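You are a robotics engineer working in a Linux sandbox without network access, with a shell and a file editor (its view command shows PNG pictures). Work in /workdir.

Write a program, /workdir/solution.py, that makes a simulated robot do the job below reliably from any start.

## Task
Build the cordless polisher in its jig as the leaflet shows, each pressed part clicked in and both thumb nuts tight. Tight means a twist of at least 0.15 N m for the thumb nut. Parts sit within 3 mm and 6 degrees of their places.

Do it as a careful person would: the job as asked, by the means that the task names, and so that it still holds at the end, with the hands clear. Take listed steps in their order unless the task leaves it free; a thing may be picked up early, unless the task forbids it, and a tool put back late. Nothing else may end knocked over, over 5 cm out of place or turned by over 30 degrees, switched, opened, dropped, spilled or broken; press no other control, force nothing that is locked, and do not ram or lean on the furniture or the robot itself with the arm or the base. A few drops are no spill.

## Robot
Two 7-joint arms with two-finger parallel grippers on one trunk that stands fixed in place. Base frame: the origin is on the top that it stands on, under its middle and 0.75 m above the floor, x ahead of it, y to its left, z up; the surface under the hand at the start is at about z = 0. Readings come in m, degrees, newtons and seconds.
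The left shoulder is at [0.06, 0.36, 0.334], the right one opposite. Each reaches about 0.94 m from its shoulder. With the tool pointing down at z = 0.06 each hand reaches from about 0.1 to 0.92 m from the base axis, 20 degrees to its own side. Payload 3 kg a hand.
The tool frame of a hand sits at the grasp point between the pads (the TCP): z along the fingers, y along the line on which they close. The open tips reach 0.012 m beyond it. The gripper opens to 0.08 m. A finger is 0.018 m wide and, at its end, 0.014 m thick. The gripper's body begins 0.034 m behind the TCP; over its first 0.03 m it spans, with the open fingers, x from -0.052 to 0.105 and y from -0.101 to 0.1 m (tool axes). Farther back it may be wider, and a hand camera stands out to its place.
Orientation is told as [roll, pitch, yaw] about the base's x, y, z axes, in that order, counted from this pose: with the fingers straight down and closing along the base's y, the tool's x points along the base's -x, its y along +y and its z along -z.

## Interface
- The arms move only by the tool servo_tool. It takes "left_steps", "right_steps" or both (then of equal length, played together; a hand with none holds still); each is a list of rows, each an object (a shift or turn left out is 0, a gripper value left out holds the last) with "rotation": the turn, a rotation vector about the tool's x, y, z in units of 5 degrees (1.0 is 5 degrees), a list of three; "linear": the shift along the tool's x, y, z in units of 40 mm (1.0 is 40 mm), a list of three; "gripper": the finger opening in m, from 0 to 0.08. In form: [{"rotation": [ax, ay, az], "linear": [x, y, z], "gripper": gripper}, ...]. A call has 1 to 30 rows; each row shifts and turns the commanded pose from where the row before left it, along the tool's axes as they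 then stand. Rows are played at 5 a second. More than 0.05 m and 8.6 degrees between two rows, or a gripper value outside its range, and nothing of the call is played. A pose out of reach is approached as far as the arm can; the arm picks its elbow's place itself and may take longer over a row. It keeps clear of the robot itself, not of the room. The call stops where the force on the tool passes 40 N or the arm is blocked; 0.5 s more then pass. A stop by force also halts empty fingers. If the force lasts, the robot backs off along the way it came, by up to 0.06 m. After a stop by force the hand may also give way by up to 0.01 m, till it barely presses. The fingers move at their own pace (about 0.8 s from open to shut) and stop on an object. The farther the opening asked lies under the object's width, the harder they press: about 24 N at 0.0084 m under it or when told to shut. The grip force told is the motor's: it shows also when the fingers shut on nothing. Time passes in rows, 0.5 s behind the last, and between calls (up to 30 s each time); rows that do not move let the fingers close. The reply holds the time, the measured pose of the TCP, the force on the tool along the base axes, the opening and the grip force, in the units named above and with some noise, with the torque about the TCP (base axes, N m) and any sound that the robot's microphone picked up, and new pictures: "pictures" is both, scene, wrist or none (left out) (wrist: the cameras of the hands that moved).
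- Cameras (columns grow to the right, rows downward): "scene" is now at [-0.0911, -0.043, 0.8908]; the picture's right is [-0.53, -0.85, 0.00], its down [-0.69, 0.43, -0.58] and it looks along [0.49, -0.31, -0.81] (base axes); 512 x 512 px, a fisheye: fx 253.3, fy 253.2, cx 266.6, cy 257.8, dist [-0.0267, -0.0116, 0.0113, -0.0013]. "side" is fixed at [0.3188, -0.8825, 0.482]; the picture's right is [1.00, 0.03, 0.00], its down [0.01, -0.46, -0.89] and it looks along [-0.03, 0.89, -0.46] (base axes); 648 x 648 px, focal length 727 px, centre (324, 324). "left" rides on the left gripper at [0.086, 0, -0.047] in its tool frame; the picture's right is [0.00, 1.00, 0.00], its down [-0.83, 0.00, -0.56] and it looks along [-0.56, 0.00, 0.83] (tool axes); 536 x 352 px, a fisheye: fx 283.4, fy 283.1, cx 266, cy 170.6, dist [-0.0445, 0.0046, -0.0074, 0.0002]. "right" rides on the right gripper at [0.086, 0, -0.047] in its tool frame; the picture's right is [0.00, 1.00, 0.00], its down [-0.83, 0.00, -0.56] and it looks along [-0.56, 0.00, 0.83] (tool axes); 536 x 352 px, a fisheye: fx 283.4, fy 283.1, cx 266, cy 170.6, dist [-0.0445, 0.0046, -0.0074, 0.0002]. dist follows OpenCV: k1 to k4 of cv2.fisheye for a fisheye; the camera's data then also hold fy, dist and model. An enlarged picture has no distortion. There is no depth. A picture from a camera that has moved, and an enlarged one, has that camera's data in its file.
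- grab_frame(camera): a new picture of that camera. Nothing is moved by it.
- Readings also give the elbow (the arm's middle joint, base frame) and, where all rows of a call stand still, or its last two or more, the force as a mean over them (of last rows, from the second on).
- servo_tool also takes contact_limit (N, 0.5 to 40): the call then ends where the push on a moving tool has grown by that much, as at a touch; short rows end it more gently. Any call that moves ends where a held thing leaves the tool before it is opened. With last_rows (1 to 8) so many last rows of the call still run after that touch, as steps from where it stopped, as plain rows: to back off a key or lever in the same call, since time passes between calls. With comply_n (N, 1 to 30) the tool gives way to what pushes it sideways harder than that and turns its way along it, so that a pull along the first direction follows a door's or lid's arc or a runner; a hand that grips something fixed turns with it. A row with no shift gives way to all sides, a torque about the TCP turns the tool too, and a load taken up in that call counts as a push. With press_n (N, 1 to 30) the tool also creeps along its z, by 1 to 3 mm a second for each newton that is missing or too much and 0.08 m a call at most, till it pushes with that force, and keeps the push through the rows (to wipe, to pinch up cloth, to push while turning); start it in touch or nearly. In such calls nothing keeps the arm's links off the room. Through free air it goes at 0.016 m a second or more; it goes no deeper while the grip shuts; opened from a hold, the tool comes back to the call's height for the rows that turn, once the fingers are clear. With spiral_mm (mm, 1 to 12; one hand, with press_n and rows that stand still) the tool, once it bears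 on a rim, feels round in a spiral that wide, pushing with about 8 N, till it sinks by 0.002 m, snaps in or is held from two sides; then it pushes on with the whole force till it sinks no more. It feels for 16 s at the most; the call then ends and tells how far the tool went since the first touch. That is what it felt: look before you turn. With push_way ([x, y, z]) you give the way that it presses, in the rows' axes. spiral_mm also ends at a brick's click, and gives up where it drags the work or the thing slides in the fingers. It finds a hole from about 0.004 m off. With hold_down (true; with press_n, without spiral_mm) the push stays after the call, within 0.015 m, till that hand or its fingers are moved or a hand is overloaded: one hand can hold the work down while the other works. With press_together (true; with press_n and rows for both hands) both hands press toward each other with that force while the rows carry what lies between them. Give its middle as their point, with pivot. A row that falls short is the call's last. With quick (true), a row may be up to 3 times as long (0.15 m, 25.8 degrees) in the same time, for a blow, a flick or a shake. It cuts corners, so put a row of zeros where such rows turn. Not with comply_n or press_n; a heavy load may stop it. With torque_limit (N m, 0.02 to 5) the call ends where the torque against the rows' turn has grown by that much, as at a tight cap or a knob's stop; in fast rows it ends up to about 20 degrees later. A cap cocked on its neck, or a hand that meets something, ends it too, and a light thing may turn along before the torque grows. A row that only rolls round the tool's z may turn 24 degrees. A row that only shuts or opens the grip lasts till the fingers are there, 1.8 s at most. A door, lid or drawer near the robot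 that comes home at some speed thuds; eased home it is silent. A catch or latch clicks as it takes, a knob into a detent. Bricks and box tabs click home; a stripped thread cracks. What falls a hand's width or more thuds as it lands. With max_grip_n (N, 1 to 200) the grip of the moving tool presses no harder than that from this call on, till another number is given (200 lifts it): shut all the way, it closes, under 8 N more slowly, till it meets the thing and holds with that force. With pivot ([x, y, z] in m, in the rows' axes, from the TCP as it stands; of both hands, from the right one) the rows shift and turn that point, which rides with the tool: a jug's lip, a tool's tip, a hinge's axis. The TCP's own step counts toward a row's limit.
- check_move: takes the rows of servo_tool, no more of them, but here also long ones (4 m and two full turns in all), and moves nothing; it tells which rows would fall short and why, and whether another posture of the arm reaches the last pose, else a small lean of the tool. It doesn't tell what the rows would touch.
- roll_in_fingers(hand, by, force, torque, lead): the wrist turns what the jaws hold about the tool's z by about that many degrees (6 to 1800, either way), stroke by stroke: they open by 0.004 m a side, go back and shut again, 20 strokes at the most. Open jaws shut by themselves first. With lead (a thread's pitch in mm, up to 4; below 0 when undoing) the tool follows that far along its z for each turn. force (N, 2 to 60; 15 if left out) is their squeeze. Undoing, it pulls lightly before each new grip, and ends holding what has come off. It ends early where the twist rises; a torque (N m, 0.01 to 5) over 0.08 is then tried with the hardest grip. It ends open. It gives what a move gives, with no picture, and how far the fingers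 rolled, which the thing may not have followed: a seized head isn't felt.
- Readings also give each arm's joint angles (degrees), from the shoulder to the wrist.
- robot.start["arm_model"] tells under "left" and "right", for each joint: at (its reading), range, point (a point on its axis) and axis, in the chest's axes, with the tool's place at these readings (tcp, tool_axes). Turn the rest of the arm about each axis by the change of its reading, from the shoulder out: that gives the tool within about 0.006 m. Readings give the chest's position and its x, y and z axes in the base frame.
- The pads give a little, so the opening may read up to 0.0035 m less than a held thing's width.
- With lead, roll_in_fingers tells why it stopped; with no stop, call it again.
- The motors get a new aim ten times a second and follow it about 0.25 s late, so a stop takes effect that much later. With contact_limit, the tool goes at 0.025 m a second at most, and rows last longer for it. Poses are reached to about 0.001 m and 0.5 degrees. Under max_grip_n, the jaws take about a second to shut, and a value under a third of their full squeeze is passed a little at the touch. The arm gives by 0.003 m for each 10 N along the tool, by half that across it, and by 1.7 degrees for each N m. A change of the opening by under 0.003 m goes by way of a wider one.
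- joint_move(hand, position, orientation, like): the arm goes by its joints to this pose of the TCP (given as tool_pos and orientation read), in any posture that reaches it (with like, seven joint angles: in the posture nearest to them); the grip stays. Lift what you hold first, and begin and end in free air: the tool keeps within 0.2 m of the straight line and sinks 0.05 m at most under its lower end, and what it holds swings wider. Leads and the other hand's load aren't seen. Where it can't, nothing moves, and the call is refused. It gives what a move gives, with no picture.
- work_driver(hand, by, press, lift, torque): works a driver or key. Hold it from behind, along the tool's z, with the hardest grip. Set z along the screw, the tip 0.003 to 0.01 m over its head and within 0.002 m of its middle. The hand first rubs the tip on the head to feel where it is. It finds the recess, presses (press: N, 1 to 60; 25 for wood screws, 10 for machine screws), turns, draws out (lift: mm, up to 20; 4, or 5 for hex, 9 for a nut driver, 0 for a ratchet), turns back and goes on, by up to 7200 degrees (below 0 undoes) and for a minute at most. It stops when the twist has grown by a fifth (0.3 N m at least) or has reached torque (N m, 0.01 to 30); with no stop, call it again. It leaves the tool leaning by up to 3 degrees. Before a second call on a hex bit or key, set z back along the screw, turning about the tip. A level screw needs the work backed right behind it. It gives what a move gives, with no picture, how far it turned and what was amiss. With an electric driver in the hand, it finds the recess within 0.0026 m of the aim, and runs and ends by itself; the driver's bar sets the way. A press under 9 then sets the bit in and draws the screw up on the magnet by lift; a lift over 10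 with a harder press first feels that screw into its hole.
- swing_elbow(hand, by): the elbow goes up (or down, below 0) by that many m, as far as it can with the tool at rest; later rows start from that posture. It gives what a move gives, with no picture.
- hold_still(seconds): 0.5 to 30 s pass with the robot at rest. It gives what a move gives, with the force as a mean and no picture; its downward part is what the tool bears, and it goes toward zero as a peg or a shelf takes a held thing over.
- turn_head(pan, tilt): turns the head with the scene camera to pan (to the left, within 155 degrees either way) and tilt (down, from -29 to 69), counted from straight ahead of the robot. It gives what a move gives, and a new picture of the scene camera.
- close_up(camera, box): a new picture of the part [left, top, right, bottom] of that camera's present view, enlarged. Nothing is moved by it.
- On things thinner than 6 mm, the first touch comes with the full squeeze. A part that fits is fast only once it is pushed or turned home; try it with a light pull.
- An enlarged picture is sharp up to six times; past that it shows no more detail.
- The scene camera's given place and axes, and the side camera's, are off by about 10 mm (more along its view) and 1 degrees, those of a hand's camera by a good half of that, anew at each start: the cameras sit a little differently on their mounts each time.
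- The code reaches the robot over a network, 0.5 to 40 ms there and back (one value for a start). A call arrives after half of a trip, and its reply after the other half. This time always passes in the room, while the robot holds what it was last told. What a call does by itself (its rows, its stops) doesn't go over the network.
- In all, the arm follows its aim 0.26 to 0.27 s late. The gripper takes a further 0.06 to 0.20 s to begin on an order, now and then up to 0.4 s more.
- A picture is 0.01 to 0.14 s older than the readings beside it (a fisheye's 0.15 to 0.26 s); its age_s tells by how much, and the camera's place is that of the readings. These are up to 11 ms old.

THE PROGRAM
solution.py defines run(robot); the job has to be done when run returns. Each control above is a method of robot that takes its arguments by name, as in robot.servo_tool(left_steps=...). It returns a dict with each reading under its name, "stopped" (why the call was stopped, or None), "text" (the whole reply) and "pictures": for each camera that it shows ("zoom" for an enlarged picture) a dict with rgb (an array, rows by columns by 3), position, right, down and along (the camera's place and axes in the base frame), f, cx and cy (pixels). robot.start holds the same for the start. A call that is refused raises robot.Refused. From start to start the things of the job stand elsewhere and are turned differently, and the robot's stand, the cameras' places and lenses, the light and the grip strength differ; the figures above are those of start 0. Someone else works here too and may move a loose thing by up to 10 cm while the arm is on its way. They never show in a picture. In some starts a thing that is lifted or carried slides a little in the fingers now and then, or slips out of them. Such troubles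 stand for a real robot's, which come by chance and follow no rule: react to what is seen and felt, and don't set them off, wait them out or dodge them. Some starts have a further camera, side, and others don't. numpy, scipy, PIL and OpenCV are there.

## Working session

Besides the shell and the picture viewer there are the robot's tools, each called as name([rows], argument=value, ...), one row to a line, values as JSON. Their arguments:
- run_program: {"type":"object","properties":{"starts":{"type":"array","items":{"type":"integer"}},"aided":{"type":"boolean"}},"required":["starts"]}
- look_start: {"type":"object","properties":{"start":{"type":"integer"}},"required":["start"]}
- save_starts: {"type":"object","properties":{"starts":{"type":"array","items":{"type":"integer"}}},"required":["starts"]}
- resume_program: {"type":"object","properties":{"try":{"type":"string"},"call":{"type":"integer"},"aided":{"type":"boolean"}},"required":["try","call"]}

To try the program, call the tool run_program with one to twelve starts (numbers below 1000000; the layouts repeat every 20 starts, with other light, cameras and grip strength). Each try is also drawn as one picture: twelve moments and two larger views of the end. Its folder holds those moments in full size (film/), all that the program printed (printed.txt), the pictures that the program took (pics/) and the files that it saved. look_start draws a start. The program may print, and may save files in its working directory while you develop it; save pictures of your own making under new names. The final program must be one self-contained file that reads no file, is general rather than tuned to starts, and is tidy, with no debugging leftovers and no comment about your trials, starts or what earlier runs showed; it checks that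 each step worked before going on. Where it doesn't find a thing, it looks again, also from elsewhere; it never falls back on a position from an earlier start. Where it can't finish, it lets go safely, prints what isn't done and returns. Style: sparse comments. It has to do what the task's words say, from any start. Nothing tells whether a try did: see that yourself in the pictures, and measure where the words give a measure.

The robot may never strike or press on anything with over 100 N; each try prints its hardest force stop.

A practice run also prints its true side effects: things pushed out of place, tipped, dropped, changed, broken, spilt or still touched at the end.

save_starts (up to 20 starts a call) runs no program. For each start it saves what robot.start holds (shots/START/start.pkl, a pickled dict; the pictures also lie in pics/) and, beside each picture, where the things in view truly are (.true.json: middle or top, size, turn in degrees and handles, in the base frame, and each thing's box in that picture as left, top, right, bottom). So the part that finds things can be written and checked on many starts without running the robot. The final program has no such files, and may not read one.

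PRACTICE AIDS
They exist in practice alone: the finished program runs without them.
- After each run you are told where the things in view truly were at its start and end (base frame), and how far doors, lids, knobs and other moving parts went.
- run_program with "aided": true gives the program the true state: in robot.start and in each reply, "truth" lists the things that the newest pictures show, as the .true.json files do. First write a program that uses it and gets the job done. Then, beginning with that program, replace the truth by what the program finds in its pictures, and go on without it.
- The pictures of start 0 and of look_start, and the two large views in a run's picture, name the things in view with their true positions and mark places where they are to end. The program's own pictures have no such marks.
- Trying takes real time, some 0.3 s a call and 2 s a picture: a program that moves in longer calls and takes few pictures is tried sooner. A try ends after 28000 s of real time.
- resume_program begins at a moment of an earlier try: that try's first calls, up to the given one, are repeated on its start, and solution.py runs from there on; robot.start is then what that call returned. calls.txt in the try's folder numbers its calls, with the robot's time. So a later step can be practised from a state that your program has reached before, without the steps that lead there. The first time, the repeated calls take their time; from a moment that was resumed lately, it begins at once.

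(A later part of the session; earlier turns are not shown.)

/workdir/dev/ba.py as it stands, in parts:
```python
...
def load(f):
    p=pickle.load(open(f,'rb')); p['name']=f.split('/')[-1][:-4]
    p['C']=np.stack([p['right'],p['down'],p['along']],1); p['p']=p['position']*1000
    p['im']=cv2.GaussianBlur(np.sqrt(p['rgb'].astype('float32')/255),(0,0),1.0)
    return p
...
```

View /tmp/a.png

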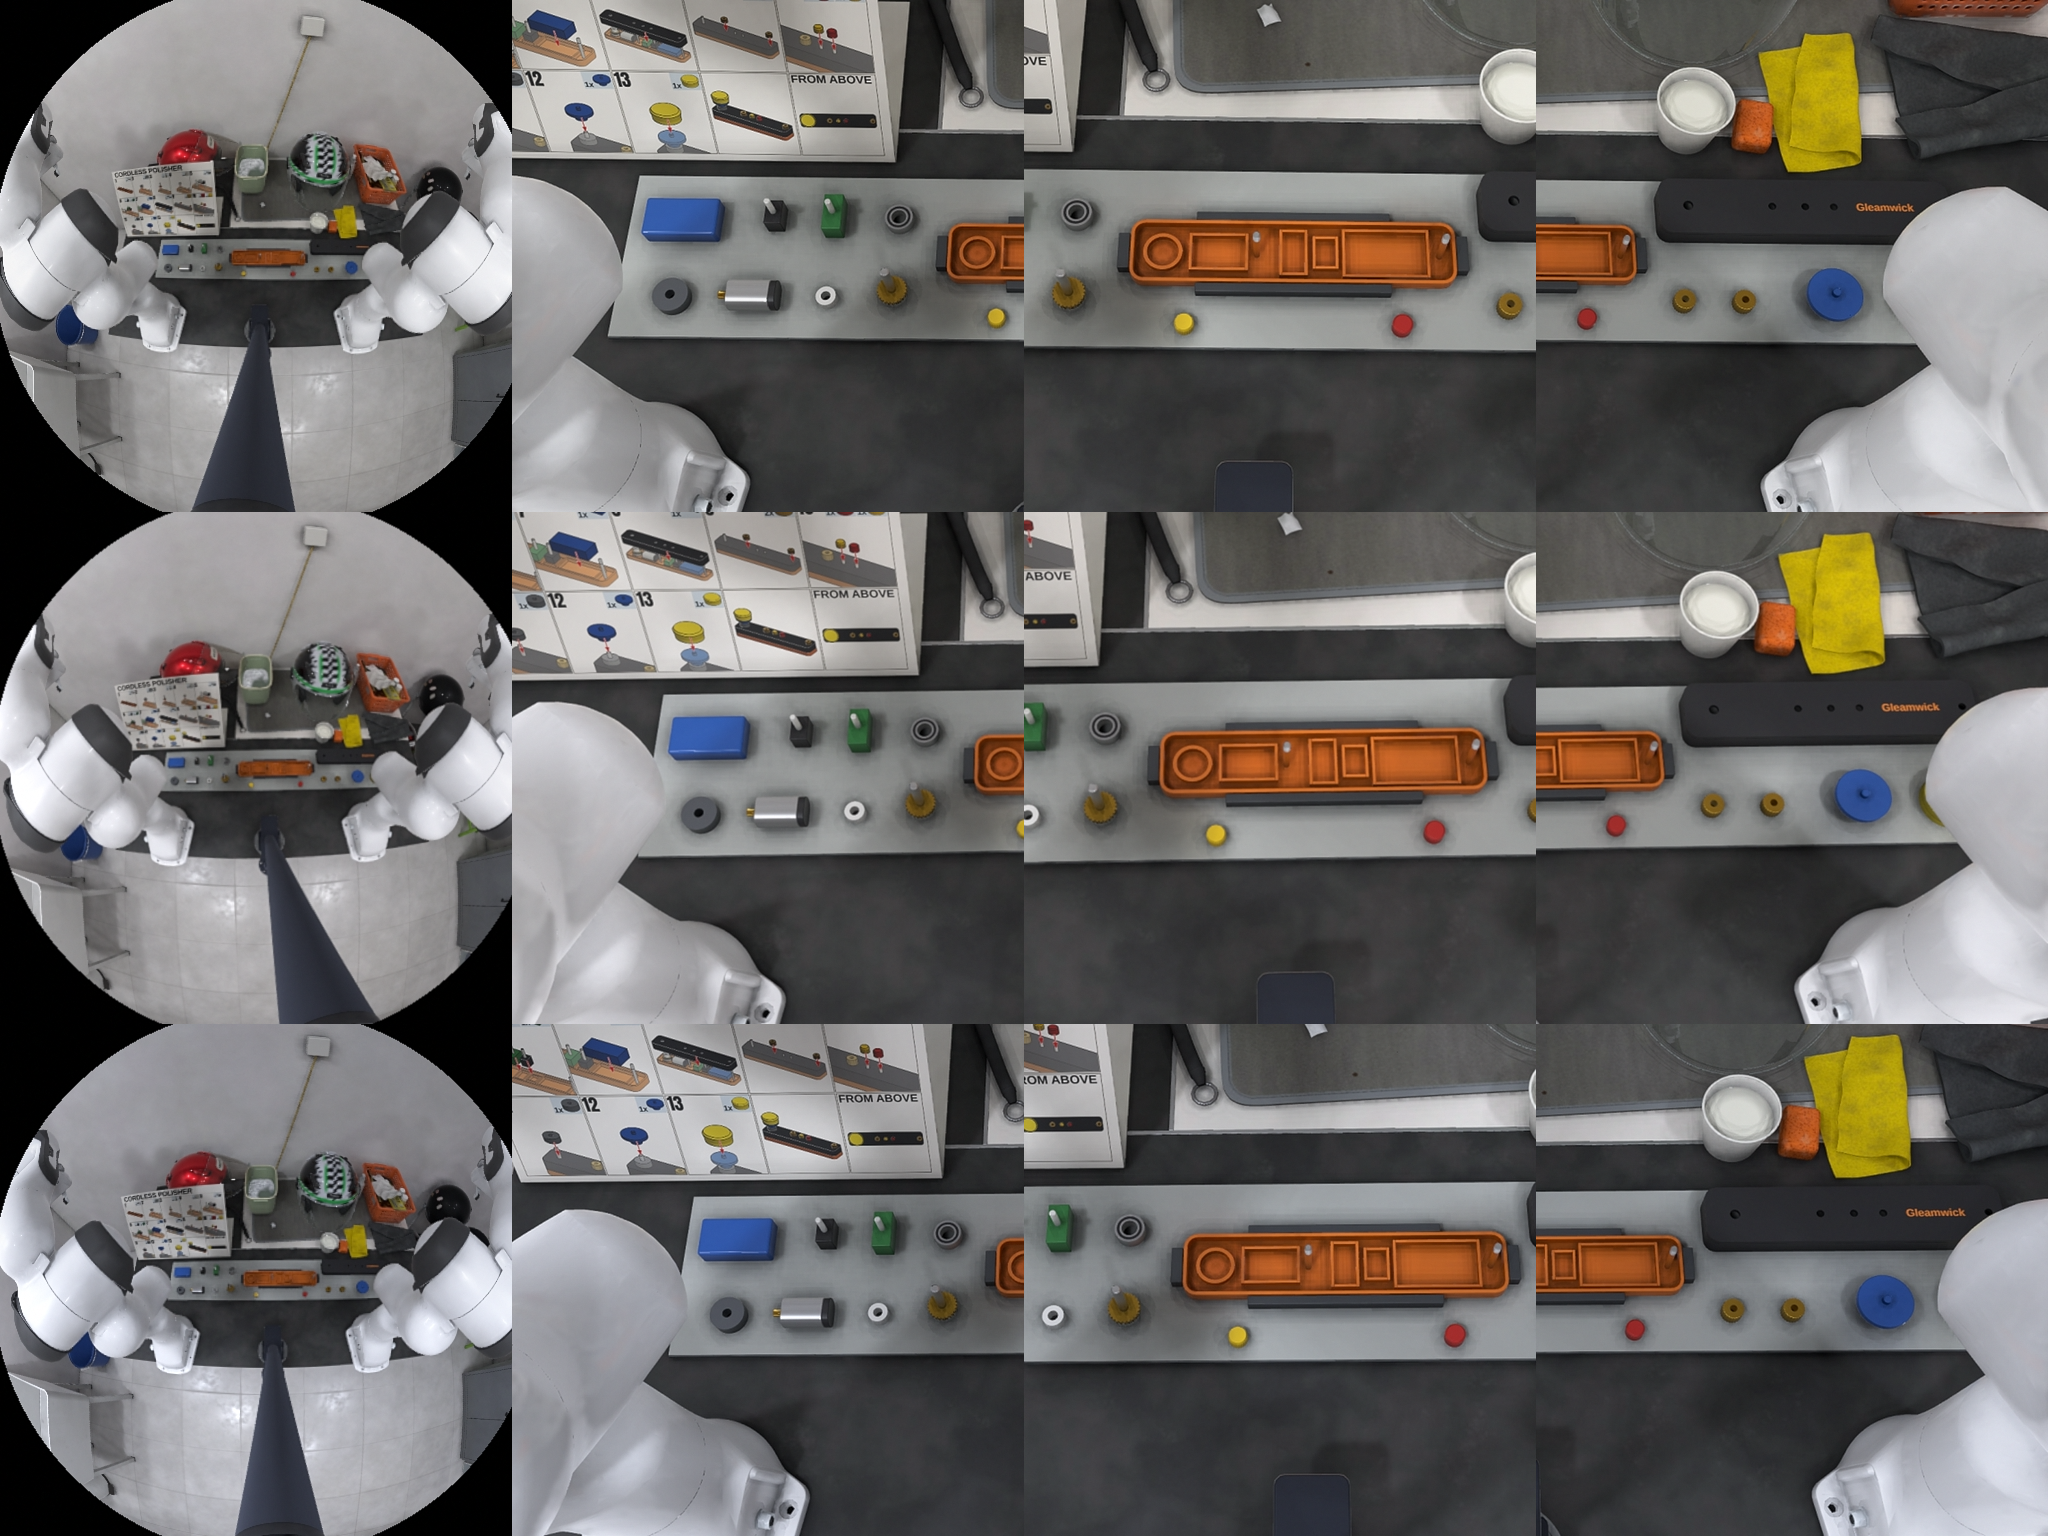

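```bash
cd /workdir; python -c "
import cv2,numpy as np
n=['R_bearing_a','R_spindle_a','R_bush_a','R_motor_a','R_ring_a','R_speed_a','R_switch_a','R_battery_a','L_nut_a','L_wheel_a','L_button_a','L_plate_a','L_pad_a','L_top1_a','L_top2_a','L_top3_a']
I=[cv2.resize(cv2.imread(f'runs/006_start0/{k}.png'),(400,400),interpolation=cv2.INTER_AREA) for k in n]
cv2.imwrite('/tmp/a.png',np.vstack([np.hstack(I[i:i+4]) for i in range(0,16,4)]))
n=['009_start0/hand_'+k for k in 'bearing spindle bush motor speed switch battery'.split()]+['010_start0/hand_top','010_start0/hand_nut1','009_start0/s_all','010_start0/s_top','010_start0/s_nut1']
I=[cv2.resize(cv2.imread(f'runs/{k}.png'),(400,400),interpolation=cv2.INTER_AREA) for k in n]
cv2.imwrite('/tmp/b.png',np.vstack([np.hstack(I[i:i+4]) for i in range(0,12,4)]))
"; cat runs/006_start0/solution.py | tail -40
```

```text
    R.go([0.30, -0.02, 0.35], [0, 0, 60])
    def view(A, P, yaw, name, h=0.10, back=0.0, half=70, tilt=0):
        Rm = Rot.from_euler('z', yaw, degrees=True).as_matrix() @ Rot.from_euler('y', tilt, degrees=True).as_matrix()
        rpy = Rot.from_matrix(Rm).as_euler('xyz', degrees=True)
        A.go(np.array(P) + Rm @ [back, 0, h], rpy)
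        zoom_at(robot, A, cam, P, half, name)
    for yaw, ys in ((0, (-0.1, -0.02, 0.06)), (90, (0.06, -0.02, -0.1)), (180, (-0.1, -0.02, 0.06))):
        for y in ys:
            view(R, [0.267, y, 0.02], yaw, f'R_sh_{yaw}_{y}', half=100)
    view(R, [0.267, 0.04, 0.02], 90, 'R_sh_low', h=0.12, tilt=-20, half=100)
    view(R, [0.267, -0.05, 0.02], 90, 'R_sh_top', h=0.12, tilt=25, half=100)
    P = dict(bearing=[0.307, 0.155, 0.012], spindle=[0.232, 0.155, 0.035], bush=[0.227, 0.215, 0.012], speed=[0.307, 0.215, 0.028], switch=[0.307, 0.27, 0.028], motor=[0.227, 0.285, 0.017], ring=[0.227, 0.355, 0.012], battery=[0.302, 0.355, 0.016])
    for n, p in P.items():
        view(R, p, 135, f'R_{n}_a', h=0.11, back=0.02, half=55)
    for n, p in list(P.items())[::-1]:
        view(R, p, 95, f'R_{n}_b', h=0.12, back=-0.03, half=48, tilt=-22)
    R.go([0.267, 0.1, 0.2], [0, 0, 90])
    for dy in (0, -0.008, -0.016):
      for yaw, lean, side in ((90, 0, 0), (90, 10, 0), (90, 20, 0), (90, 0, 10), (90, 0, 20), (100, 0, 0), (110, 0, 0), (120, 0, 0), (270, 0, 0)):
        Rm = (Rot.from_euler('y', side, degrees=True) * Rot.from_euler('x', lean, degrees=True) * Rot.from_euler('z', yaw, degrees=True)).as_matrix() @ DOWN
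        rows = R.rows(np.array([0.227, 0.281 + dy, 0.022]), Rm)
        r = robot.check_move(right_steps=rows); print(dy, yaw, lean, side, r['text'][:220])
    R.go([0.33, -0.1, 0.4], [0, 0, 30])
    R.go([0.33, -0.62, 0.50], [0, 0, -40])
    L.go([0.33, 0.3, 0.50], [0, 0, 0])
    L.go([0.30, 0.02, 0.35], [0, 0, -60])
    for yaw, ys in ((0, (-0.1, 0.06)), (-90, (0.06, -0.1)), (-170, (-0.1, 0.06))):
        for y in ys:
            view(L, [0.267, y, 0.02], yaw, f'L_sh_{yaw}_{y}', half=100)
    P = dict(wheel=[0.209, 0.06, 0.012], button=[0.209, -0.12, 0.012], nut=[0.227, -0.21, 0.012], top1=[0.316, -0.23, 0.03], top2=[0.316, -0.32, 0.03], plate=[0.23, -0.345, 0.02], top3=[0.316, -0.41, 0.03], pad=[0.23, -0.43, 0.017])
    for n, p in P.items():
        view(L, p, -135, f'L_{n}_a', h=0.12, back=0.0, half=90 if n[:3] == 'top' else 55)
    for n, p in list(P.items())[::-1]:
        view(L, p, -95, f'L_{n}_b', h=0.12, back=-0.03, half=90 if n[:3] == 'top' else 48, tilt=-22)
    L.go([0.267, -0.1, 0.2], [0, 0, -90])
    for p in ([0.23, -0.43, 0.021], [0.23, -0.345, 0.025], [0.316, -0.327, 0.022]):
      for yaw, lean in ((-90, 0), (-90, -5), (-90, -10), (-90, -15), (-90,-25),(-135, 0), (-135, -7), (-135, -15), (-180, 0), (-180, -7), (-180, -15)):
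        Rm = (Rot.from_euler('x', lean, degrees=True) * Rot.from_euler('z', yaw, degrees=True)).as_matrix() @ DOWN
        rows = L.rows(np.array(p), Rm)
        r = robot.check_move(left_steps=rows); print(p, yaw, lean, r['text'][:220])
```

View /tmp/a.png

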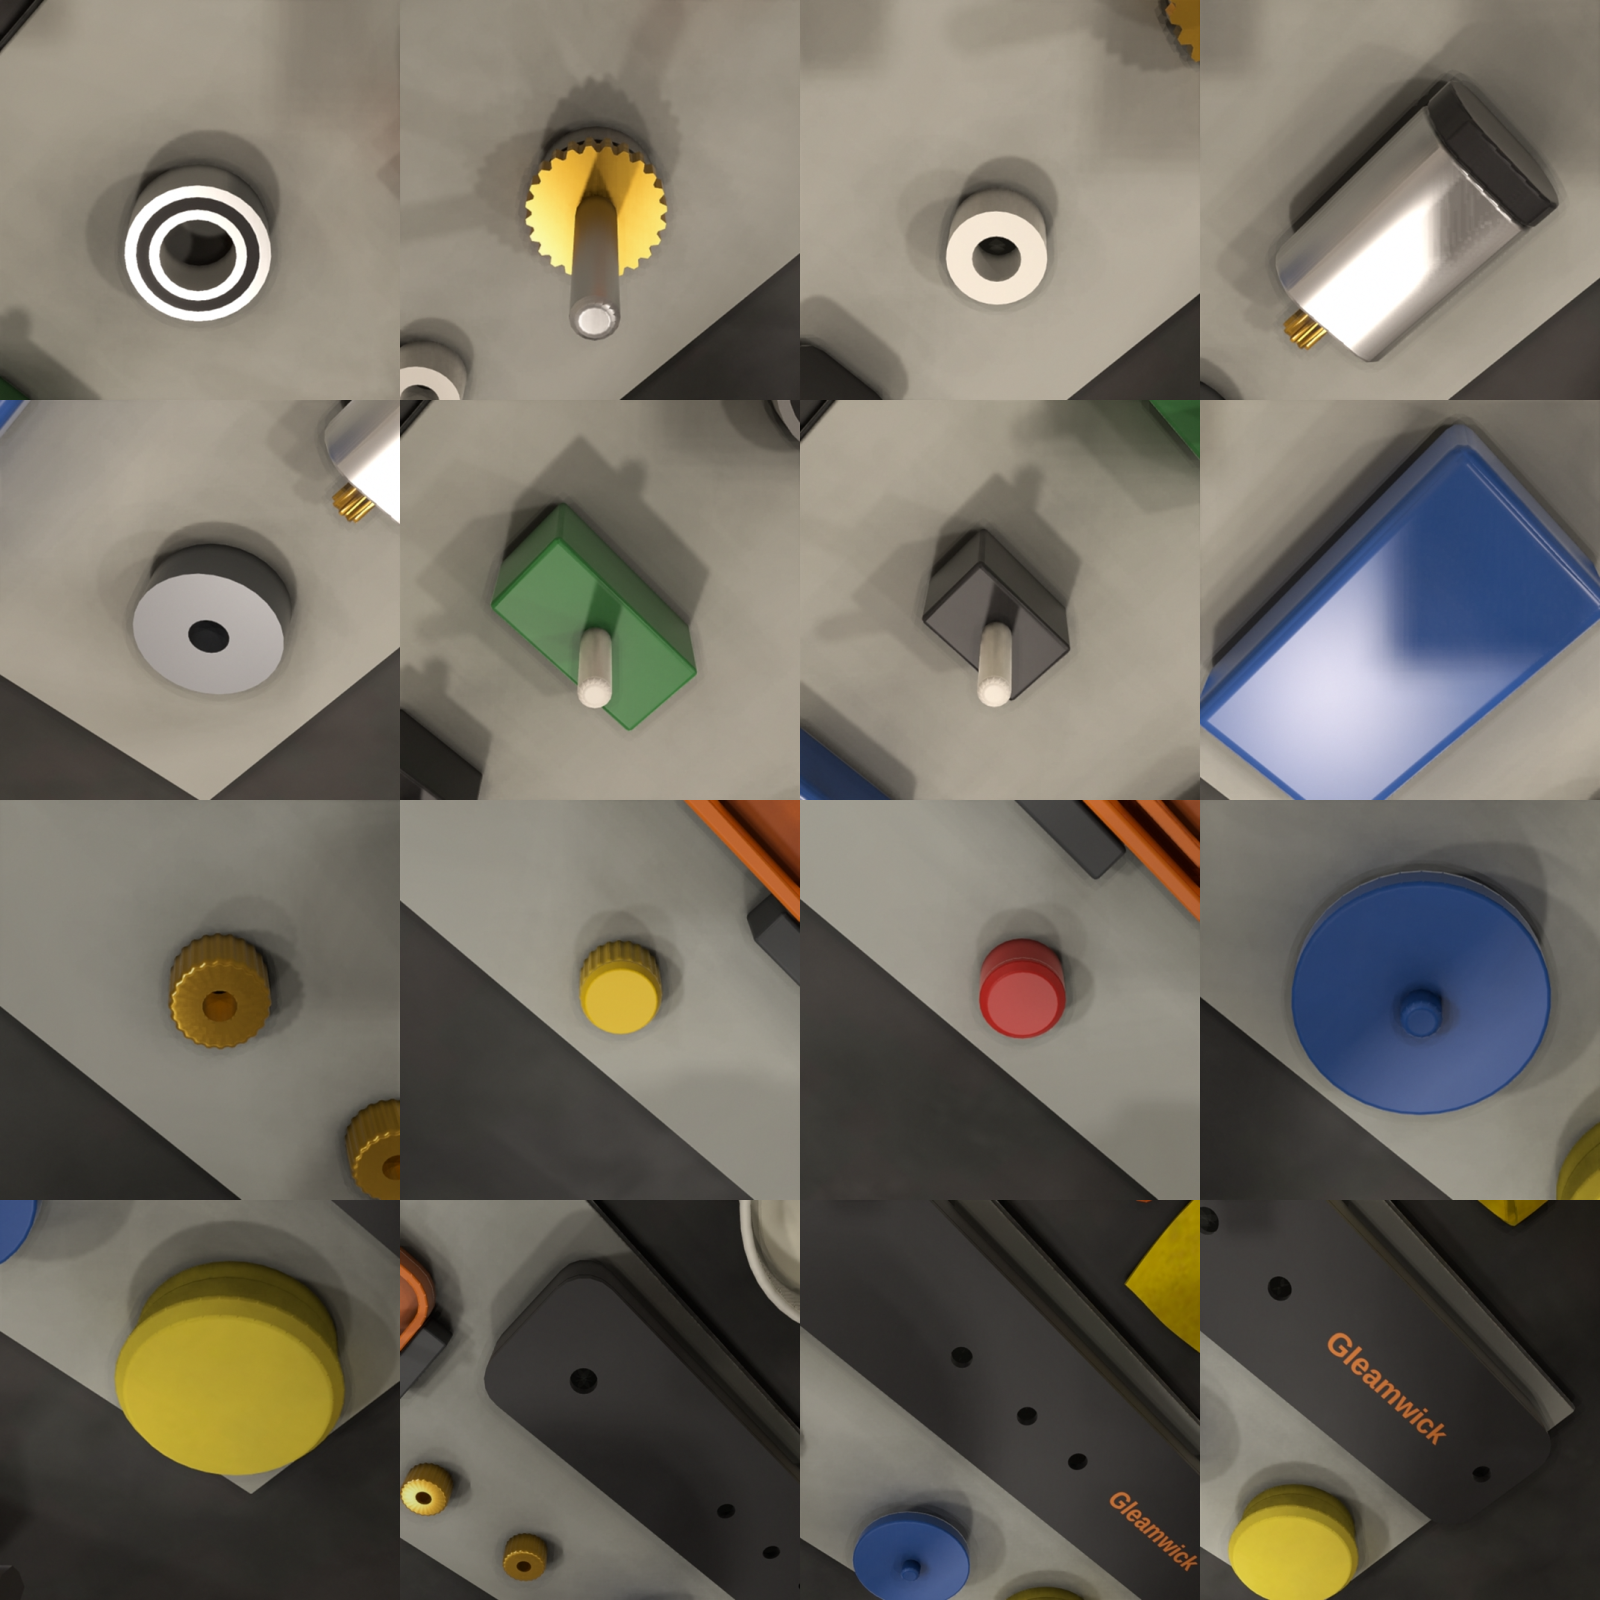

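View /tmp/b.png

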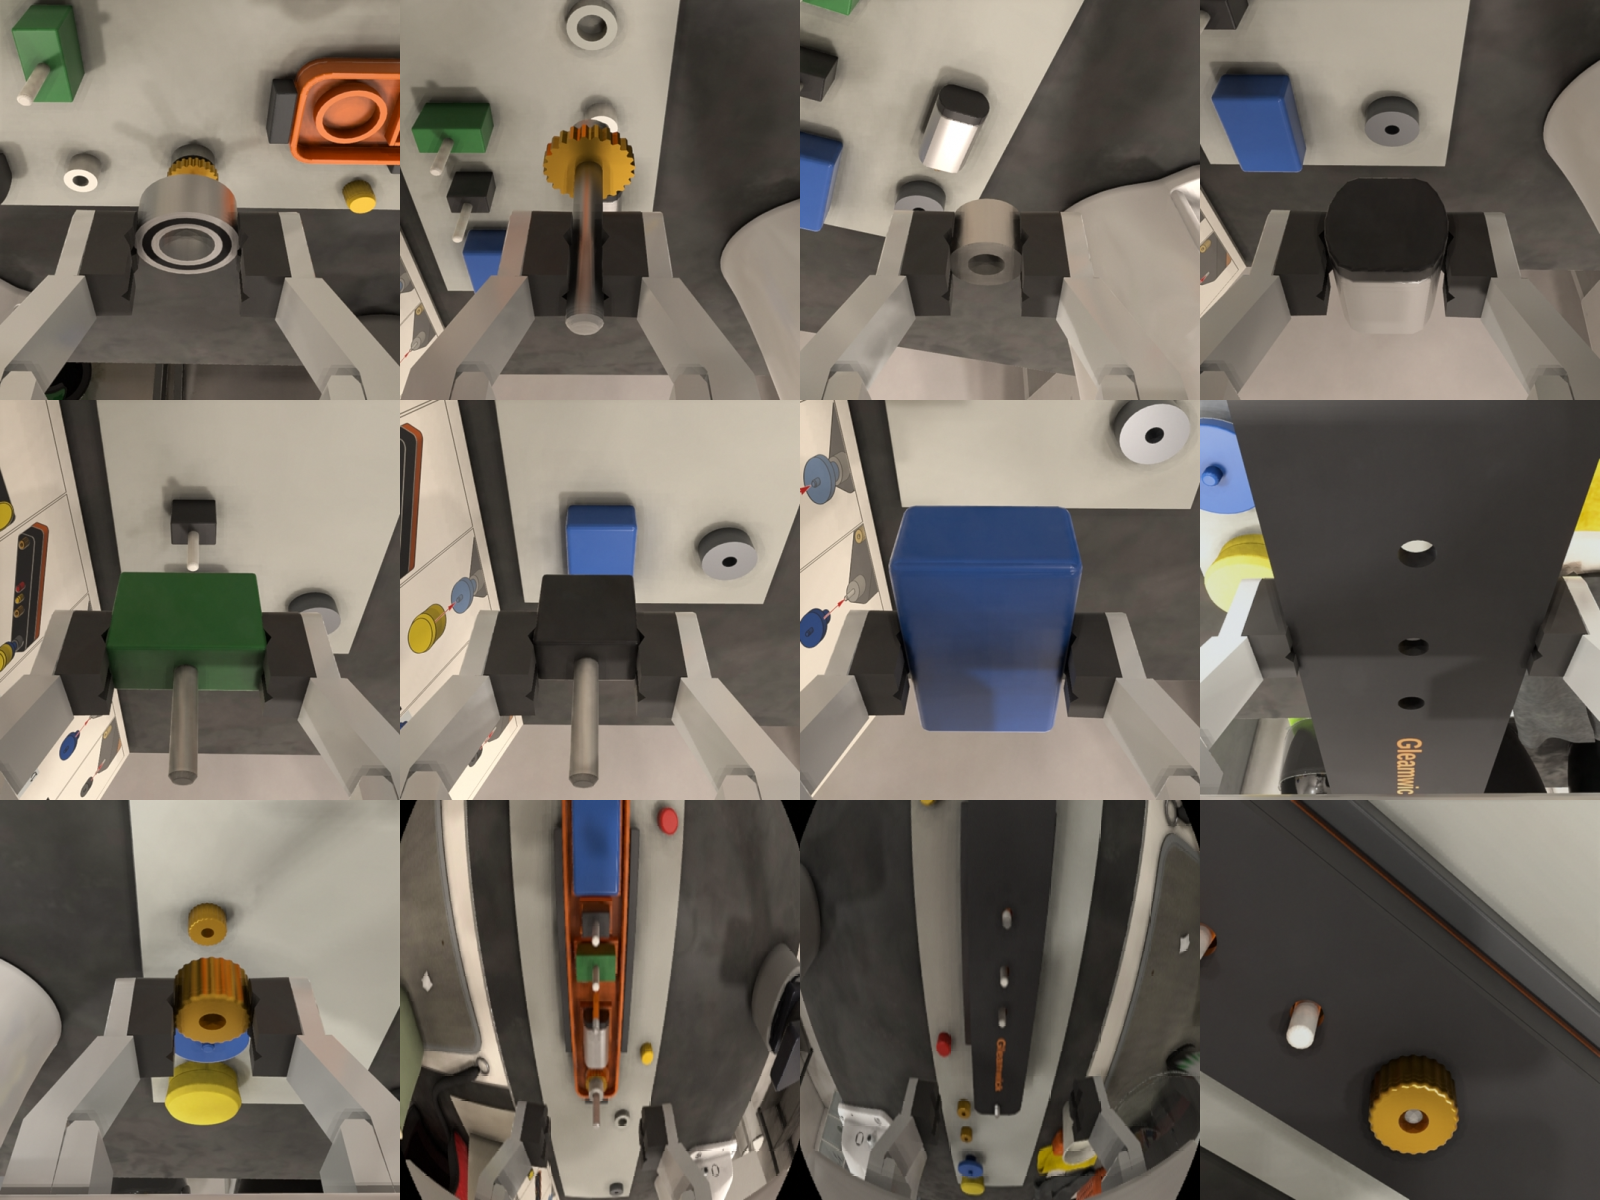

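```bash
cd /workdir; tail -42 runs/010_start0/solution.py; cut -c1-330 runs/010_start0/printed.txt | head -40; grep -n "" runs/010_start0/calls.txt | cut -c1-150 | sed -n '150,260p' | awk 'NR%3==0'; ls pics runs/003_start0 runs/004_start0 runs/005_start0 | head -120
```

```text
            if np.hypot(*e[:2]) < tol: break
            off[:2] += e[:2] * 0.8
        print('   fine', k, e, off)
    def down(s, z, lim=4, step=1.5):
        return s.go([s.cp[0], s.cp[1], z], step=step, contact_limit=lim)
    def up(s, z):
        p = np.array([s.cp[0], s.cp[1], z]); r = s.go(p, step=15)
        if np.linalg.norm(s.pos - p) > 1.5: s.cp = s.pos.copy(); r = s.go(p, step=15)
        return r
    def press(s, n, rows=10, **kw):
        r = s.servo([{} for _ in range(rows)], press_n=n, **kw); s.sync(); return r
    def snap(s, name, box=None):
        if box is None: save(name, s.r.grab_frame(camera=s.h)['pictures'][s.h])
        else:
            p = s.r.close_up(camera=s.h, box=box)['pictures']['zoom']; p['tcp'] = s.pos; save(name, p)
    def pick(s, name, xy, tip, yaw, w, lean=0, fly=110):
        s.go([*xy, fly], axes(yaw, lean), grip=min(80, w + 14)); s.go([*xy, 6 + tip + 12 + 15]); s.fine([*xy, 6 + tip + 12 + 4]); s.down(6 + tip + 12, 5); print('==', name)
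        s.grip(0); s.log('grip'); s.held = np.r_[xy, 6] - s.pos
        s.go(s.cp + [0, 0, 15], step=5); s.up(fly); s.snap('hand_' + name, [158, 132, 378, 352])
    def over(s, xy, z, yaw, lean=0, fly=110):
        s.go([*xy, fly], axes(yaw, lean)); s.go([*xy, z + 12]); s.fine([*xy, z])

def run(robot):
    L, R = Arm(robot, 'left'), Arm(robot, 'right')
    def ramp(A, ns=(8, 16, 24)):
        for n in ns: A.press(n, 6, comply_n=2); A.log(f'press{n}')
    def spiral(A, n=10):
        A.press(n, 5, spiral_mm=3); A.log('spiral')
    R.up(300); R.go([400, -300, 420], axes(0)); R.jump([330, -620, 500], -40)
    L.go([400, 300, 450], axes(0)); L.go([320, 0, 300], axes(-90)); L.jump([316, -200, 200], -90)
    L.pick('top', [316, -327], 9, -90, 56, fly=120)
    L.over([272, -30], 72, -90, fly=120)
    L.down(30, 5); L.log('down'); spiral(L); ramp(L, (16, 24))
    L.grip(70); L.up(130); L.snap('s_top')
    for nm, a, b in (('nut1', [227, -210], [272, 4]), ('nut2', [227, -265], [272, -153])):
        L.pick(nm, a, 3, -90, 20, fly=110)
        L.over(b, 73, -90)
        L.down(55, 4); L.log('down'); spiral(L, 6)
        for k in range(4):
            r = L.take(robot.roll_in_fingers(hand='left', by=1080, force=15, torque=0.25, lead=1.0)); L.log('roll'); print(r['t'], [k for k in r if not k.startswith(('left', 'right', 'chest'))])
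            if r['stopped'] or 'twist' in r['text']: break
        L.sync(); L.up(110); L.go([*b, 120], axes(-90)); L.snap('s_' + nm, [188, 60, 348, 220])
   fine 4 [-0.5  0.2  0.2] [-0.2  0.2  0. ]
== top
grip       [ 316.4 -327.1   27. ] [0.1, 0.0, -90.0] F [ 0.4  0.2 -0.3] M [0.0, -0.01, -0.01] gap 55.5 23.8 
   fine 3 [-0.2 -0.2  0.5] [-0.7  0.5  0. ]
down       [271.6 -29.8  39.8] [0.1, 0.1, -90.0] F [0.2 0.  1.6] M [0.05, 0.01, 0.0] gap 55.5 24.4 stopped in row 24 (left hand): touch
      *** heard: pop, pop [271.4 -30.3  39.3] 335.7
spiral     [271.4 -30.3  39.3] [0.2, -1.8, -88.5] F [-3.4 -0.4  6.6] M [0.13, 0.05, -0.85] gap 55.5 24.0 the left tool went since the first touch: [-0.0003, -0.0004, -0.0004]
press16    [271.4 -30.1  39.2] [0.3, -1.9, -88.5] F [-0.4  1.  18.5] M [0.25, 0.13, -0.75] gap 55.5 23.8 
press24    [271.3 -30.4  39. ] [0.7, -2.2, -88.0] F [-1.   0.1 24.7] M [0.12, 0.01, -0.65] gap 55.6 24.1 
   fine 4 [-0.6  0.2 -0.1] [-3.8  1.5  0. ]
== nut1
grip       [ 227.5 -209.8   21.3] [-0.3, 0.3, -88.6] F [-0.7  0.9  0.1] M [-0.03, 0.03, 0.03] gap 18.7 23.9 
   fine 3 [-0.1 -0.1 -1. ] [ 5.2 -0.9  0. ]
down       [272.    4.   68.4] [-0.3, 0.3, -88.6] F [ 0.3 -0.6 -0.4] M [-0.03, 0.01, 0.0] gap 18.7 24.3 stopped in row 6 (left hand): touch
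spiral     [271.5   1.7  64.1] [0.3, 0.2, -88.4] F [ 1.4 -0.5  0.6] M [-0.01, 0.07, -0.02] gap 18.7 24.0 the left tool went since the first touch: [-0.0007, -0.0023, -0.0042] | stopped in row 5 (left hand): it sank and bears again, or is held from two sides; the commanded pose is now the measured one
roll       [271.4   1.6  68. ] [-0.1, -0.2, 60.4] F [ 0.  -0.2  0.6] M [0.02, 0.01, 0.01] gap 50.3 0.1 fingers rolled: 930.0 | strokes: 6
441.2 ['stopped', 'text', 't', 'head pan, tilt', 'fingers rolled', 'strokes', 'pictures']
roll       [271.5   1.5  66. ] [-0.8, -0.3, 60.0] F [ 0.7 -0.1  0.6] M [0.01, 0.0, -0.01] gap 29.6 0.0 fingers rolled: 900.0 | strokes: 6
501.5 ['stopped', 'text', 't', 'head pan, tilt', 'fingers rolled', 'strokes', 'pictures']
roll       [272.5   2.4  65.2] [-0.8, 0.0, 60.2] F [0.2 0.8 0.2] M [0.02, 0.03, -0.01] gap 28.2 0.0 fingers rolled: 900.0 | strokes: 6
567.7 ['stopped', 'text', 't', 'head pan, tilt', 'fingers rolled', 'strokes', 'pictures']
roll       [272.5   1.6  65.4] [-0.7, 0.2, 60.6] F [ 0.  -1.3  0.2] M [0.02, 0.02, 0.01] gap 48.7 0.0 fingers rolled: 541.0 | strokes: 7
639.1 ['stopped', 'text', 't', 'head pan, tilt', 'fingers rolled', 'strokes', 'pictures']
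   fine 4 [ -63.3 -274.   -30. ] [ -233.9 -1085.2     0. ]
== nut2
grip       [291.    9.5  55.1] [0.2, 0.4, 42.5] F [1.  0.4 3.7] M [0.04, -0.02, 0.0] gap 0.0 18.2 stops so far: 4, the hardest at 46 N
   fine 4 [302.9  18.2 -26.5] [1203.    80.4    0. ]
down       [ -30.9 -171.2   99.5] [-0.3, 0.3, 44.4] F [-0.2  0.5 -0.1] M [0.01, -0.01, 0.03] gap 0.0 19.1 stops so far: 4, the hardest at 46 N
spiral     [ -30.7 -171.1   72.8] [-0.3, 0.3, 44.4] F [-0.6  0.1  0.5] M [0.01, -0.02, -0.02] gap 0.0 19.1 stops so far: 5, the hardest at 46 N | stopped in row 5 (left hand): the arm was blocked (arm near the robot's body); the commanded pose is now the measured one
roll       [ -30.7 -171.1   72.9] [-0.3, 0.3, 44.4] F [ 1.5 -0.9  0.1] M [-0.03, 0.02, 0.01] gap 0.0 18.7 stops so far: 5, the hardest at 46 N | fingers rolled: 0.0 | strokes: 0 | stopped: the jaws are shut, and hold nothing
679.7 ['stopped', 'text', 't', 'head pan, tilt', 'stops so far', 'fingers rolled', 'strokes', 'pictures']
152:152 176.1 s servo_tool
155:155 178.7 s servo_tool
158:158 181.1 s servo_tool
161:161 185.8 s servo_tool
164:164 190.8 s servo_tool
167:167 195.6 s servo_tool
170:170 198.4 s servo_tool
173:173 200.8 s servo_tool
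176:176 203.4 s servo_tool
179:179 206.8 s servo_tool
182:182 209.2 s close_up
185:185 213.3 s servo_tool
188:188 215.9 s servo_tool
191:191 218.3 s servo_tool
194:194 220.9 s servo_tool
197:197 227.2 s servo_tool
200:200 232.9 s servo_tool
203:203 237.6 s servo_tool
206:206 240.4 s servo_tool
209:209 244.8 s servo_tool
212:212 248.8 s servo_tool
215:215 251.4 s servo_tool
218:218 253.8 s servo_tool
221:221 256.4 s servo_tool
224:224 260.2 s servo_tool
227:227 265.4 s servo_tool
230:230 269.6 s servo_tool
233:233 273.9 s servo_tool
236:236 281.8 s servo_tool
239:239 288.7 s servo_tool
242:242 291.3 s servo_tool
245:245 293.7 s servo_tool
248:248 296.2 s servo_tool
251:251 299.0 s servo_tool
254:254 303.5 s servo_tool
257:257 306.6 s servo_tool
260:260 309.0 s servo_tool
pics:

runs/003_start0:
calls.txt
film.png
head.pkl
head.png
leaf.pkl
leaf.png
leaf00.pkl
leaf00.png
leaf01.pkl
leaf01.png
leaf02.pkl
leaf02.png
leaf10.pkl
leaf10.png
leaf11.pkl
leaf11.png
leaf12.pkl
leaf12.png
printed.txt
solution.py

runs/004_start0:
calls.txt
film.png
p01.pkl
p01.png
p02.pkl
p02.png
p03.pkl
p03.png
p04.pkl
p04.png
p05.pkl
p05.png
p06.pkl
p06.png
p07.pkl
p07.png
p08.pkl
p08.png
p09.pkl
p09.png
p10.pkl
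p10.png
p11.pkl
p11.png
p12.pkl
p12.png
p13.pkl
p13.png
p14.pkl
p14.png
p15.pkl
p15.png
printed.txt
solution.py

runs/005_start0:
a-0.02.pkl
a-0.02.png
a-0.02_z0.pkl
a-0.02_z0.png
a-0.1.pkl
a-0.1.png
a-0.1_z0.pkl
a-0.1_z0.png
a0.06.pkl
a0.06.png
a0.06_z0.pkl
a0.06_z0.png
a0.14.pkl
a0.14.png
a0.14_z0.pkl
a0.14_z0.png
b0.18.pkl
b0.18.png
b0.18_z0.pkl
b0.18_z0.png
b0.26.pkl
b0.26.png
b0.26_z0.pkl
b0.26_z0.png
b0.34.pkl
b0.34.png
b0.34_z0.pkl
b0.34_z0.png
calls.txt
film.png
head.pkl
head.png
printed.txt
solution.py
```

```bash
cd /workdir; python -c "
import cv2,numpy as np
I=[cv2.resize(cv2.imread(f'runs/004_start0/p{k:02d}.png'),(380,380),interpolation=cv2.INTER_AREA) for k in range(1,16)]
cv2.imwrite('/tmp/a.png',np.vstack([np.hstack(I[i:i+5]) for i in range(0,15,5)]))
"; grep -n "" runs/010_start0/calls.txt | cut -c1-150 | sed -n '262,330p' | tr '\n' ';'
```

```text
262:262 310.6 s servo_tool;263:263 311.6 s servo_tool;264:264 312.3 s servo_tool;265:265 313.2 s servo_tool;266:266 318.6 s servo_tool;267:267 335.7 s servo_tool;268:268 337.4 s servo_tool;269:269 339.1 s servo_tool;270:270 341.1 s servo_tool;271:271 343.1 s servo_tool;272:272 343.8 s servo_tool;273:273 343.8 s grab_frame;274:274 345.4 s servo_tool;275:275 346.3 s servo_tool;276:276 347.0 s servo_tool;277:277 348.0 s servo_tool;278:278 348.7 s servo_tool;279:279 349.6 s servo_tool;280:280 350.4 s servo_tool;281:281 351.3 s servo_tool;282:282 352.0 s servo_tool;283:283 352.9 s servo_tool;284:284 353.7 s servo_tool;285:285 354.6 s servo_tool;286:286 355.7 s servo_tool;287:287 356.8 s servo_tool;288:288 358.0 s servo_tool;289:289 359.5 s servo_tool;290:290 360.2 s servo_tool;291:291 360.2 s close_up;292:292 362.2 s servo_tool;293:293 362.9 s servo_tool;294:294 363.6 s servo_tool;295:295 364.6 s servo_tool;296:296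 365.3 s servo_tool;297:297 366.2 s servo_tool;298:298 366.9 s servo_tool;299:299 367.9 s servo_tool;300:300 368.6 s servo_tool;301:301 369.5 s servo_tool;302:302 371.2 s servo_tool;303:303 379.8 s servo_tool;304:304 441.2 s roll_in_fingers;305:305 501.5 s roll_in_fingers;306:306 567.7 s roll_in_fingers;307:307 639.1 s roll_in_fingers;308:308 640.2 s servo_tool;309:309 641.5 s servo_tool;310:310 641.5 s close_up;311:311 642.8 s servo_tool;312:312 643.9 s servo_tool;313:313 644.8 s servo_tool;314:314 646.5 s servo_tool;315:315 647.3 s servo_tool;316:316 648.2 s servo_tool;317:317 649.0 s servo_tool;318:318 650.1 s servo_tool;319:319 650.8 s servo_tool;320:320 651.7 s servo_tool;321:321 652.5 s servo_tool;322:322 653.5 s servo_tool;323:323 654.3 s servo_tool;324:324 655.4 s servo_tool;325:325 656.5 s servo_tool;326:326 657.6 s servo_tool;327:327 658.4 s servo_tool;328:328 659.1 s servo_tool;329:329 659.8 s servo_tool;330:330 659.8 s close_up;
```

View /tmp/a.png

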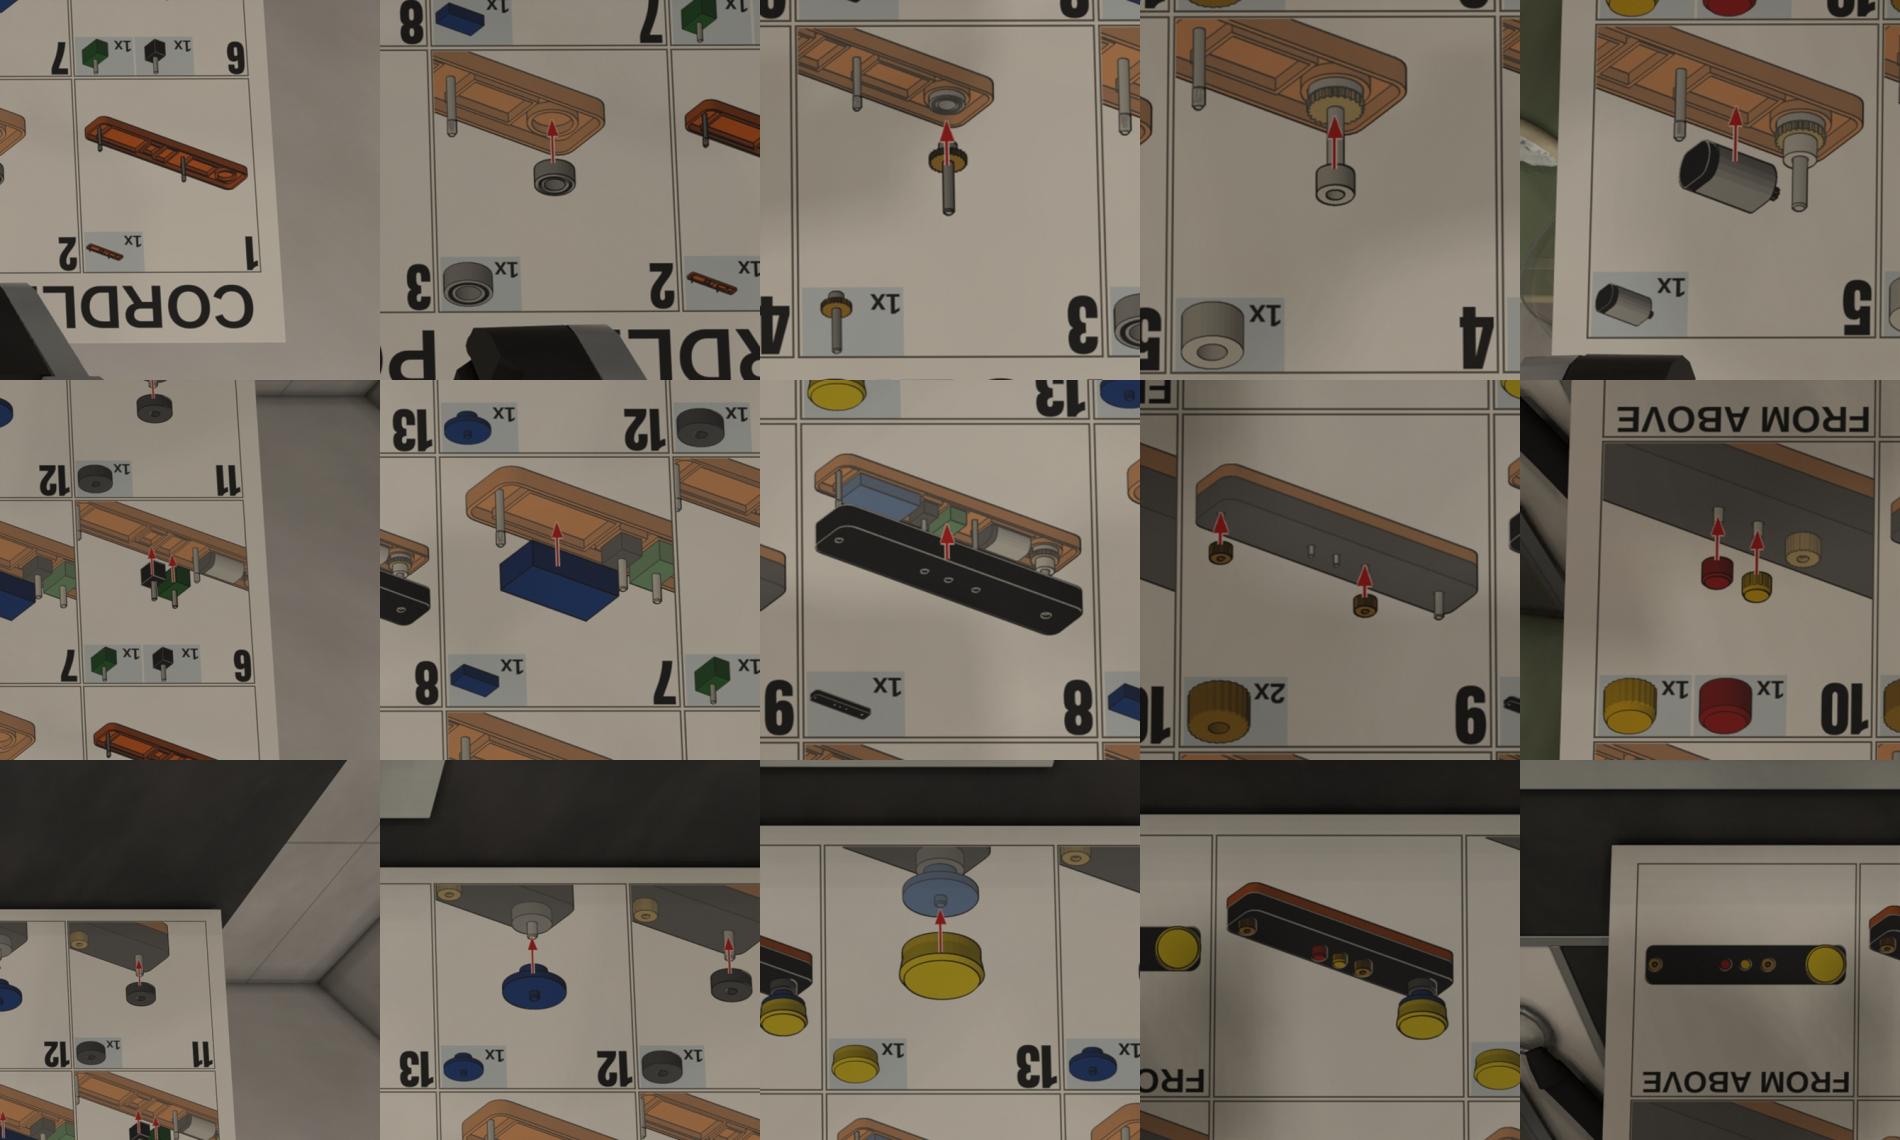

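```bash
cd /workdir; ls runs/009_start0/pics runs/011_start1/pics; cat runs/011_start1/pics/*1_*.json | head -c 1500; echo; cat runs/009_start0/pics/$(ls runs/009_start0/pics | grep json | tail -1); python - <<'E'
import pickle
S=pickle.load(open('/workdir/shots/1/start.pkl','rb'))
print(list(S.keys()))
for k,p in S['pictures'].items(): print(k,{a:(b if a!='rgb' else b.shape) for a,b in p.items()})
p=pickle.load(open('/workdir/runs/011_start1/head1.pkl','rb'));print({a:(b if a!='rgb' else b.shape) for a,b in p.items()})
print(S['arm_model']['right']['range'],S['arm_model']['left']['range'])
print(S['arm_model']['right']['point'],S['arm_model']['left']['point'])
E
```

```text
runs/009_start0/pics:
000_left.json
000_left.png
000_right.json
000_right.png
000_scene.json
000_scene.png
000_side.json
000_side.png
026_zoom.json
026_zoom.png
066_zoom.json
066_zoom.png
106_zoom.json
106_zoom.png
137_zoom.json
137_zoom.png
159_zoom.json
159_zoom.png
172_zoom.json
172_zoom.png
211_zoom.json
211_zoom.png
243_zoom.json
243_zoom.png
266_right.json
266_right.png

runs/011_start1/pics:
000_left.json
000_left.png
000_right.json
000_right.png
000_scene.json
000_scene.png
000_side.json
000_side.png
007_scene.json
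007_scene.png
008_zoom.json
008_zoom.png
009_zoom.json
009_zoom.png
010_zoom.json
010_zoom.png

{"position": [0.2724, -0.1153, 0.1975], "right": [-0.9999, -0.002, 0.0131], "down": [0.0056, 0.8321, 0.5546], "along": [-0.012, 0.5546, -0.832], "f": 283.4, "cx": 266.0, "cy": 170.6, "fy": 283.1, "dist": [-0.0445, 0.0046, -0.0074, 0.0002], "model": "fisheye", "age_s": 0.198}['stopped', 'text', 't', 'left_tool_pos', 'left_orientation', 'left_force', 'left_moment', 'left_finger_gap', 'left_gripper_force', 'left_joint angles', 'left_elbow', 'right_tool_pos', 'right_orientation', 'right_force', 'right_moment', 'right_finger_gap', 'right_gripper_force', 'right_joint angles', 'right_elbow', 'chest position', 'chest axes', 'head pan, tilt', 'pictures', 'arm_model']
scene {'position': array([-0.0777, -0.0428,  0.9066]), 'right': array([-0.4622, -0.8868,  0.    ]), 'down': array([-0.6183,  0.3223, -0.7169]), 'along': array([ 0.6357, -0.3314, -0.6972]), 'f': 253.3, 'cx': 266.6, 'cy': 257.8, 'fy': 253.2, 'dist': array([-0.0267, -0.0116,  0.0113, -0.0013]), 'model': 'fisheye', 'age_s': 0.251, 'rgb': (512, 512, 3)}
right {'position': array([ 0.4227, -0.1586,  0.3298]), 'right': array([-5.0e-04,  1.0e+00, -1.5e-03]), 'down': array([0.8272, 0.0013, 0.562 ]), 'along': array([ 0.562 , -0.001 , -0.8272]), 'f': 283.4, 'cx': 266.0, 'cy': 170.6, 'fy': 283.1, 'dist': array([-0.0445,  0.0046, -0.0074,  0.0002]), 'model': 'fisheye', 'age_s': 0.203, 'rgb': (352, 536, 3)}
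left {'position': array([0.3948, 0.2886, 0.3236]), 'right': array([-4.e-04,  1.e+00, -7.e-04]), 'down': array([8.272e-01, 7.000e-04, 5.619e-01]), 'along': array([ 5.619e-01, -4.000e-04, -8.272e-01]), 'f': 283.4, 'cx': 266.0, 'cy': 170.6, 'fy': 283.1, 'dist': array([-0.0445,  0.0046, -0.0074,  0.0002]), 'model': 'fisheye', 'age_s': 0.253, 'rgb': (352, 536, 3)}
side {'position': array([ 0.6536, -0.8206,  0.3846]), 'right': array([0.8691, 0.4946, 0.    ]), 'down': array([ 0.1645, -0.2891, -0.9431]), 'along': array([-0.4664,  0.8196, -0.3326]), 'f': 816.5, 'cx': 324.0, 'cy': 324.0, 'age_s': 0.103, 'rgb': (648, 648, 3)}
{'position': array([-9.580e-02,  1.000e-04,  8.751e-01]), 'right': array([ 0.0012, -1.    ,  0.    ]), 'down': array([-0.92  , -0.0011, -0.392 ]), 'along': array([ 3.92e-01,  5.00e-04, -9.20e-01]), 'f': 1115.1, 'cx': 258.8, 'cy': 254.9, 'age_s': 0.232, 'rgb': (512, 512, 3)}
[[-164.0, 164.0], [-99.0, 99.0], [-164.0, 164.0], [6.0, 174.0], [-164.0, 164.0], [-33.0, 179.0], [-209.0, 119.0]] [[-164.0, 164.0], [-99.0, 99.0], [-164.0, 164.0], [6.0, 174.0], [-164.0, 164.0], [-33.0, 179.0], [-209.0, 119.0]]
[[0.06, -0.36, 0.0], [0.06, -0.36, 0.0], [0.0188, -0.3506, 0.3132], [0.0938, -0.3175, 0.3221], [0.4254, -0.189, 0.1553], [0.4254, -0.189, 0.1553], [0.5082, -0.1592, 0.0483]] [[0.06, 0.36, 0.0], [0.06, 0.36, 0.0], [-0.0308, 0.3701, 0.3025], [0.047, 0.3566, 0.3264], [0.393, 0.3014, 0.1489], [0.393, 0.3014, 0.1489], [0.48, 0.288, 0.0419]]cat: 'runs/011_start1/pics/*1_*.json': No such file or directory
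```

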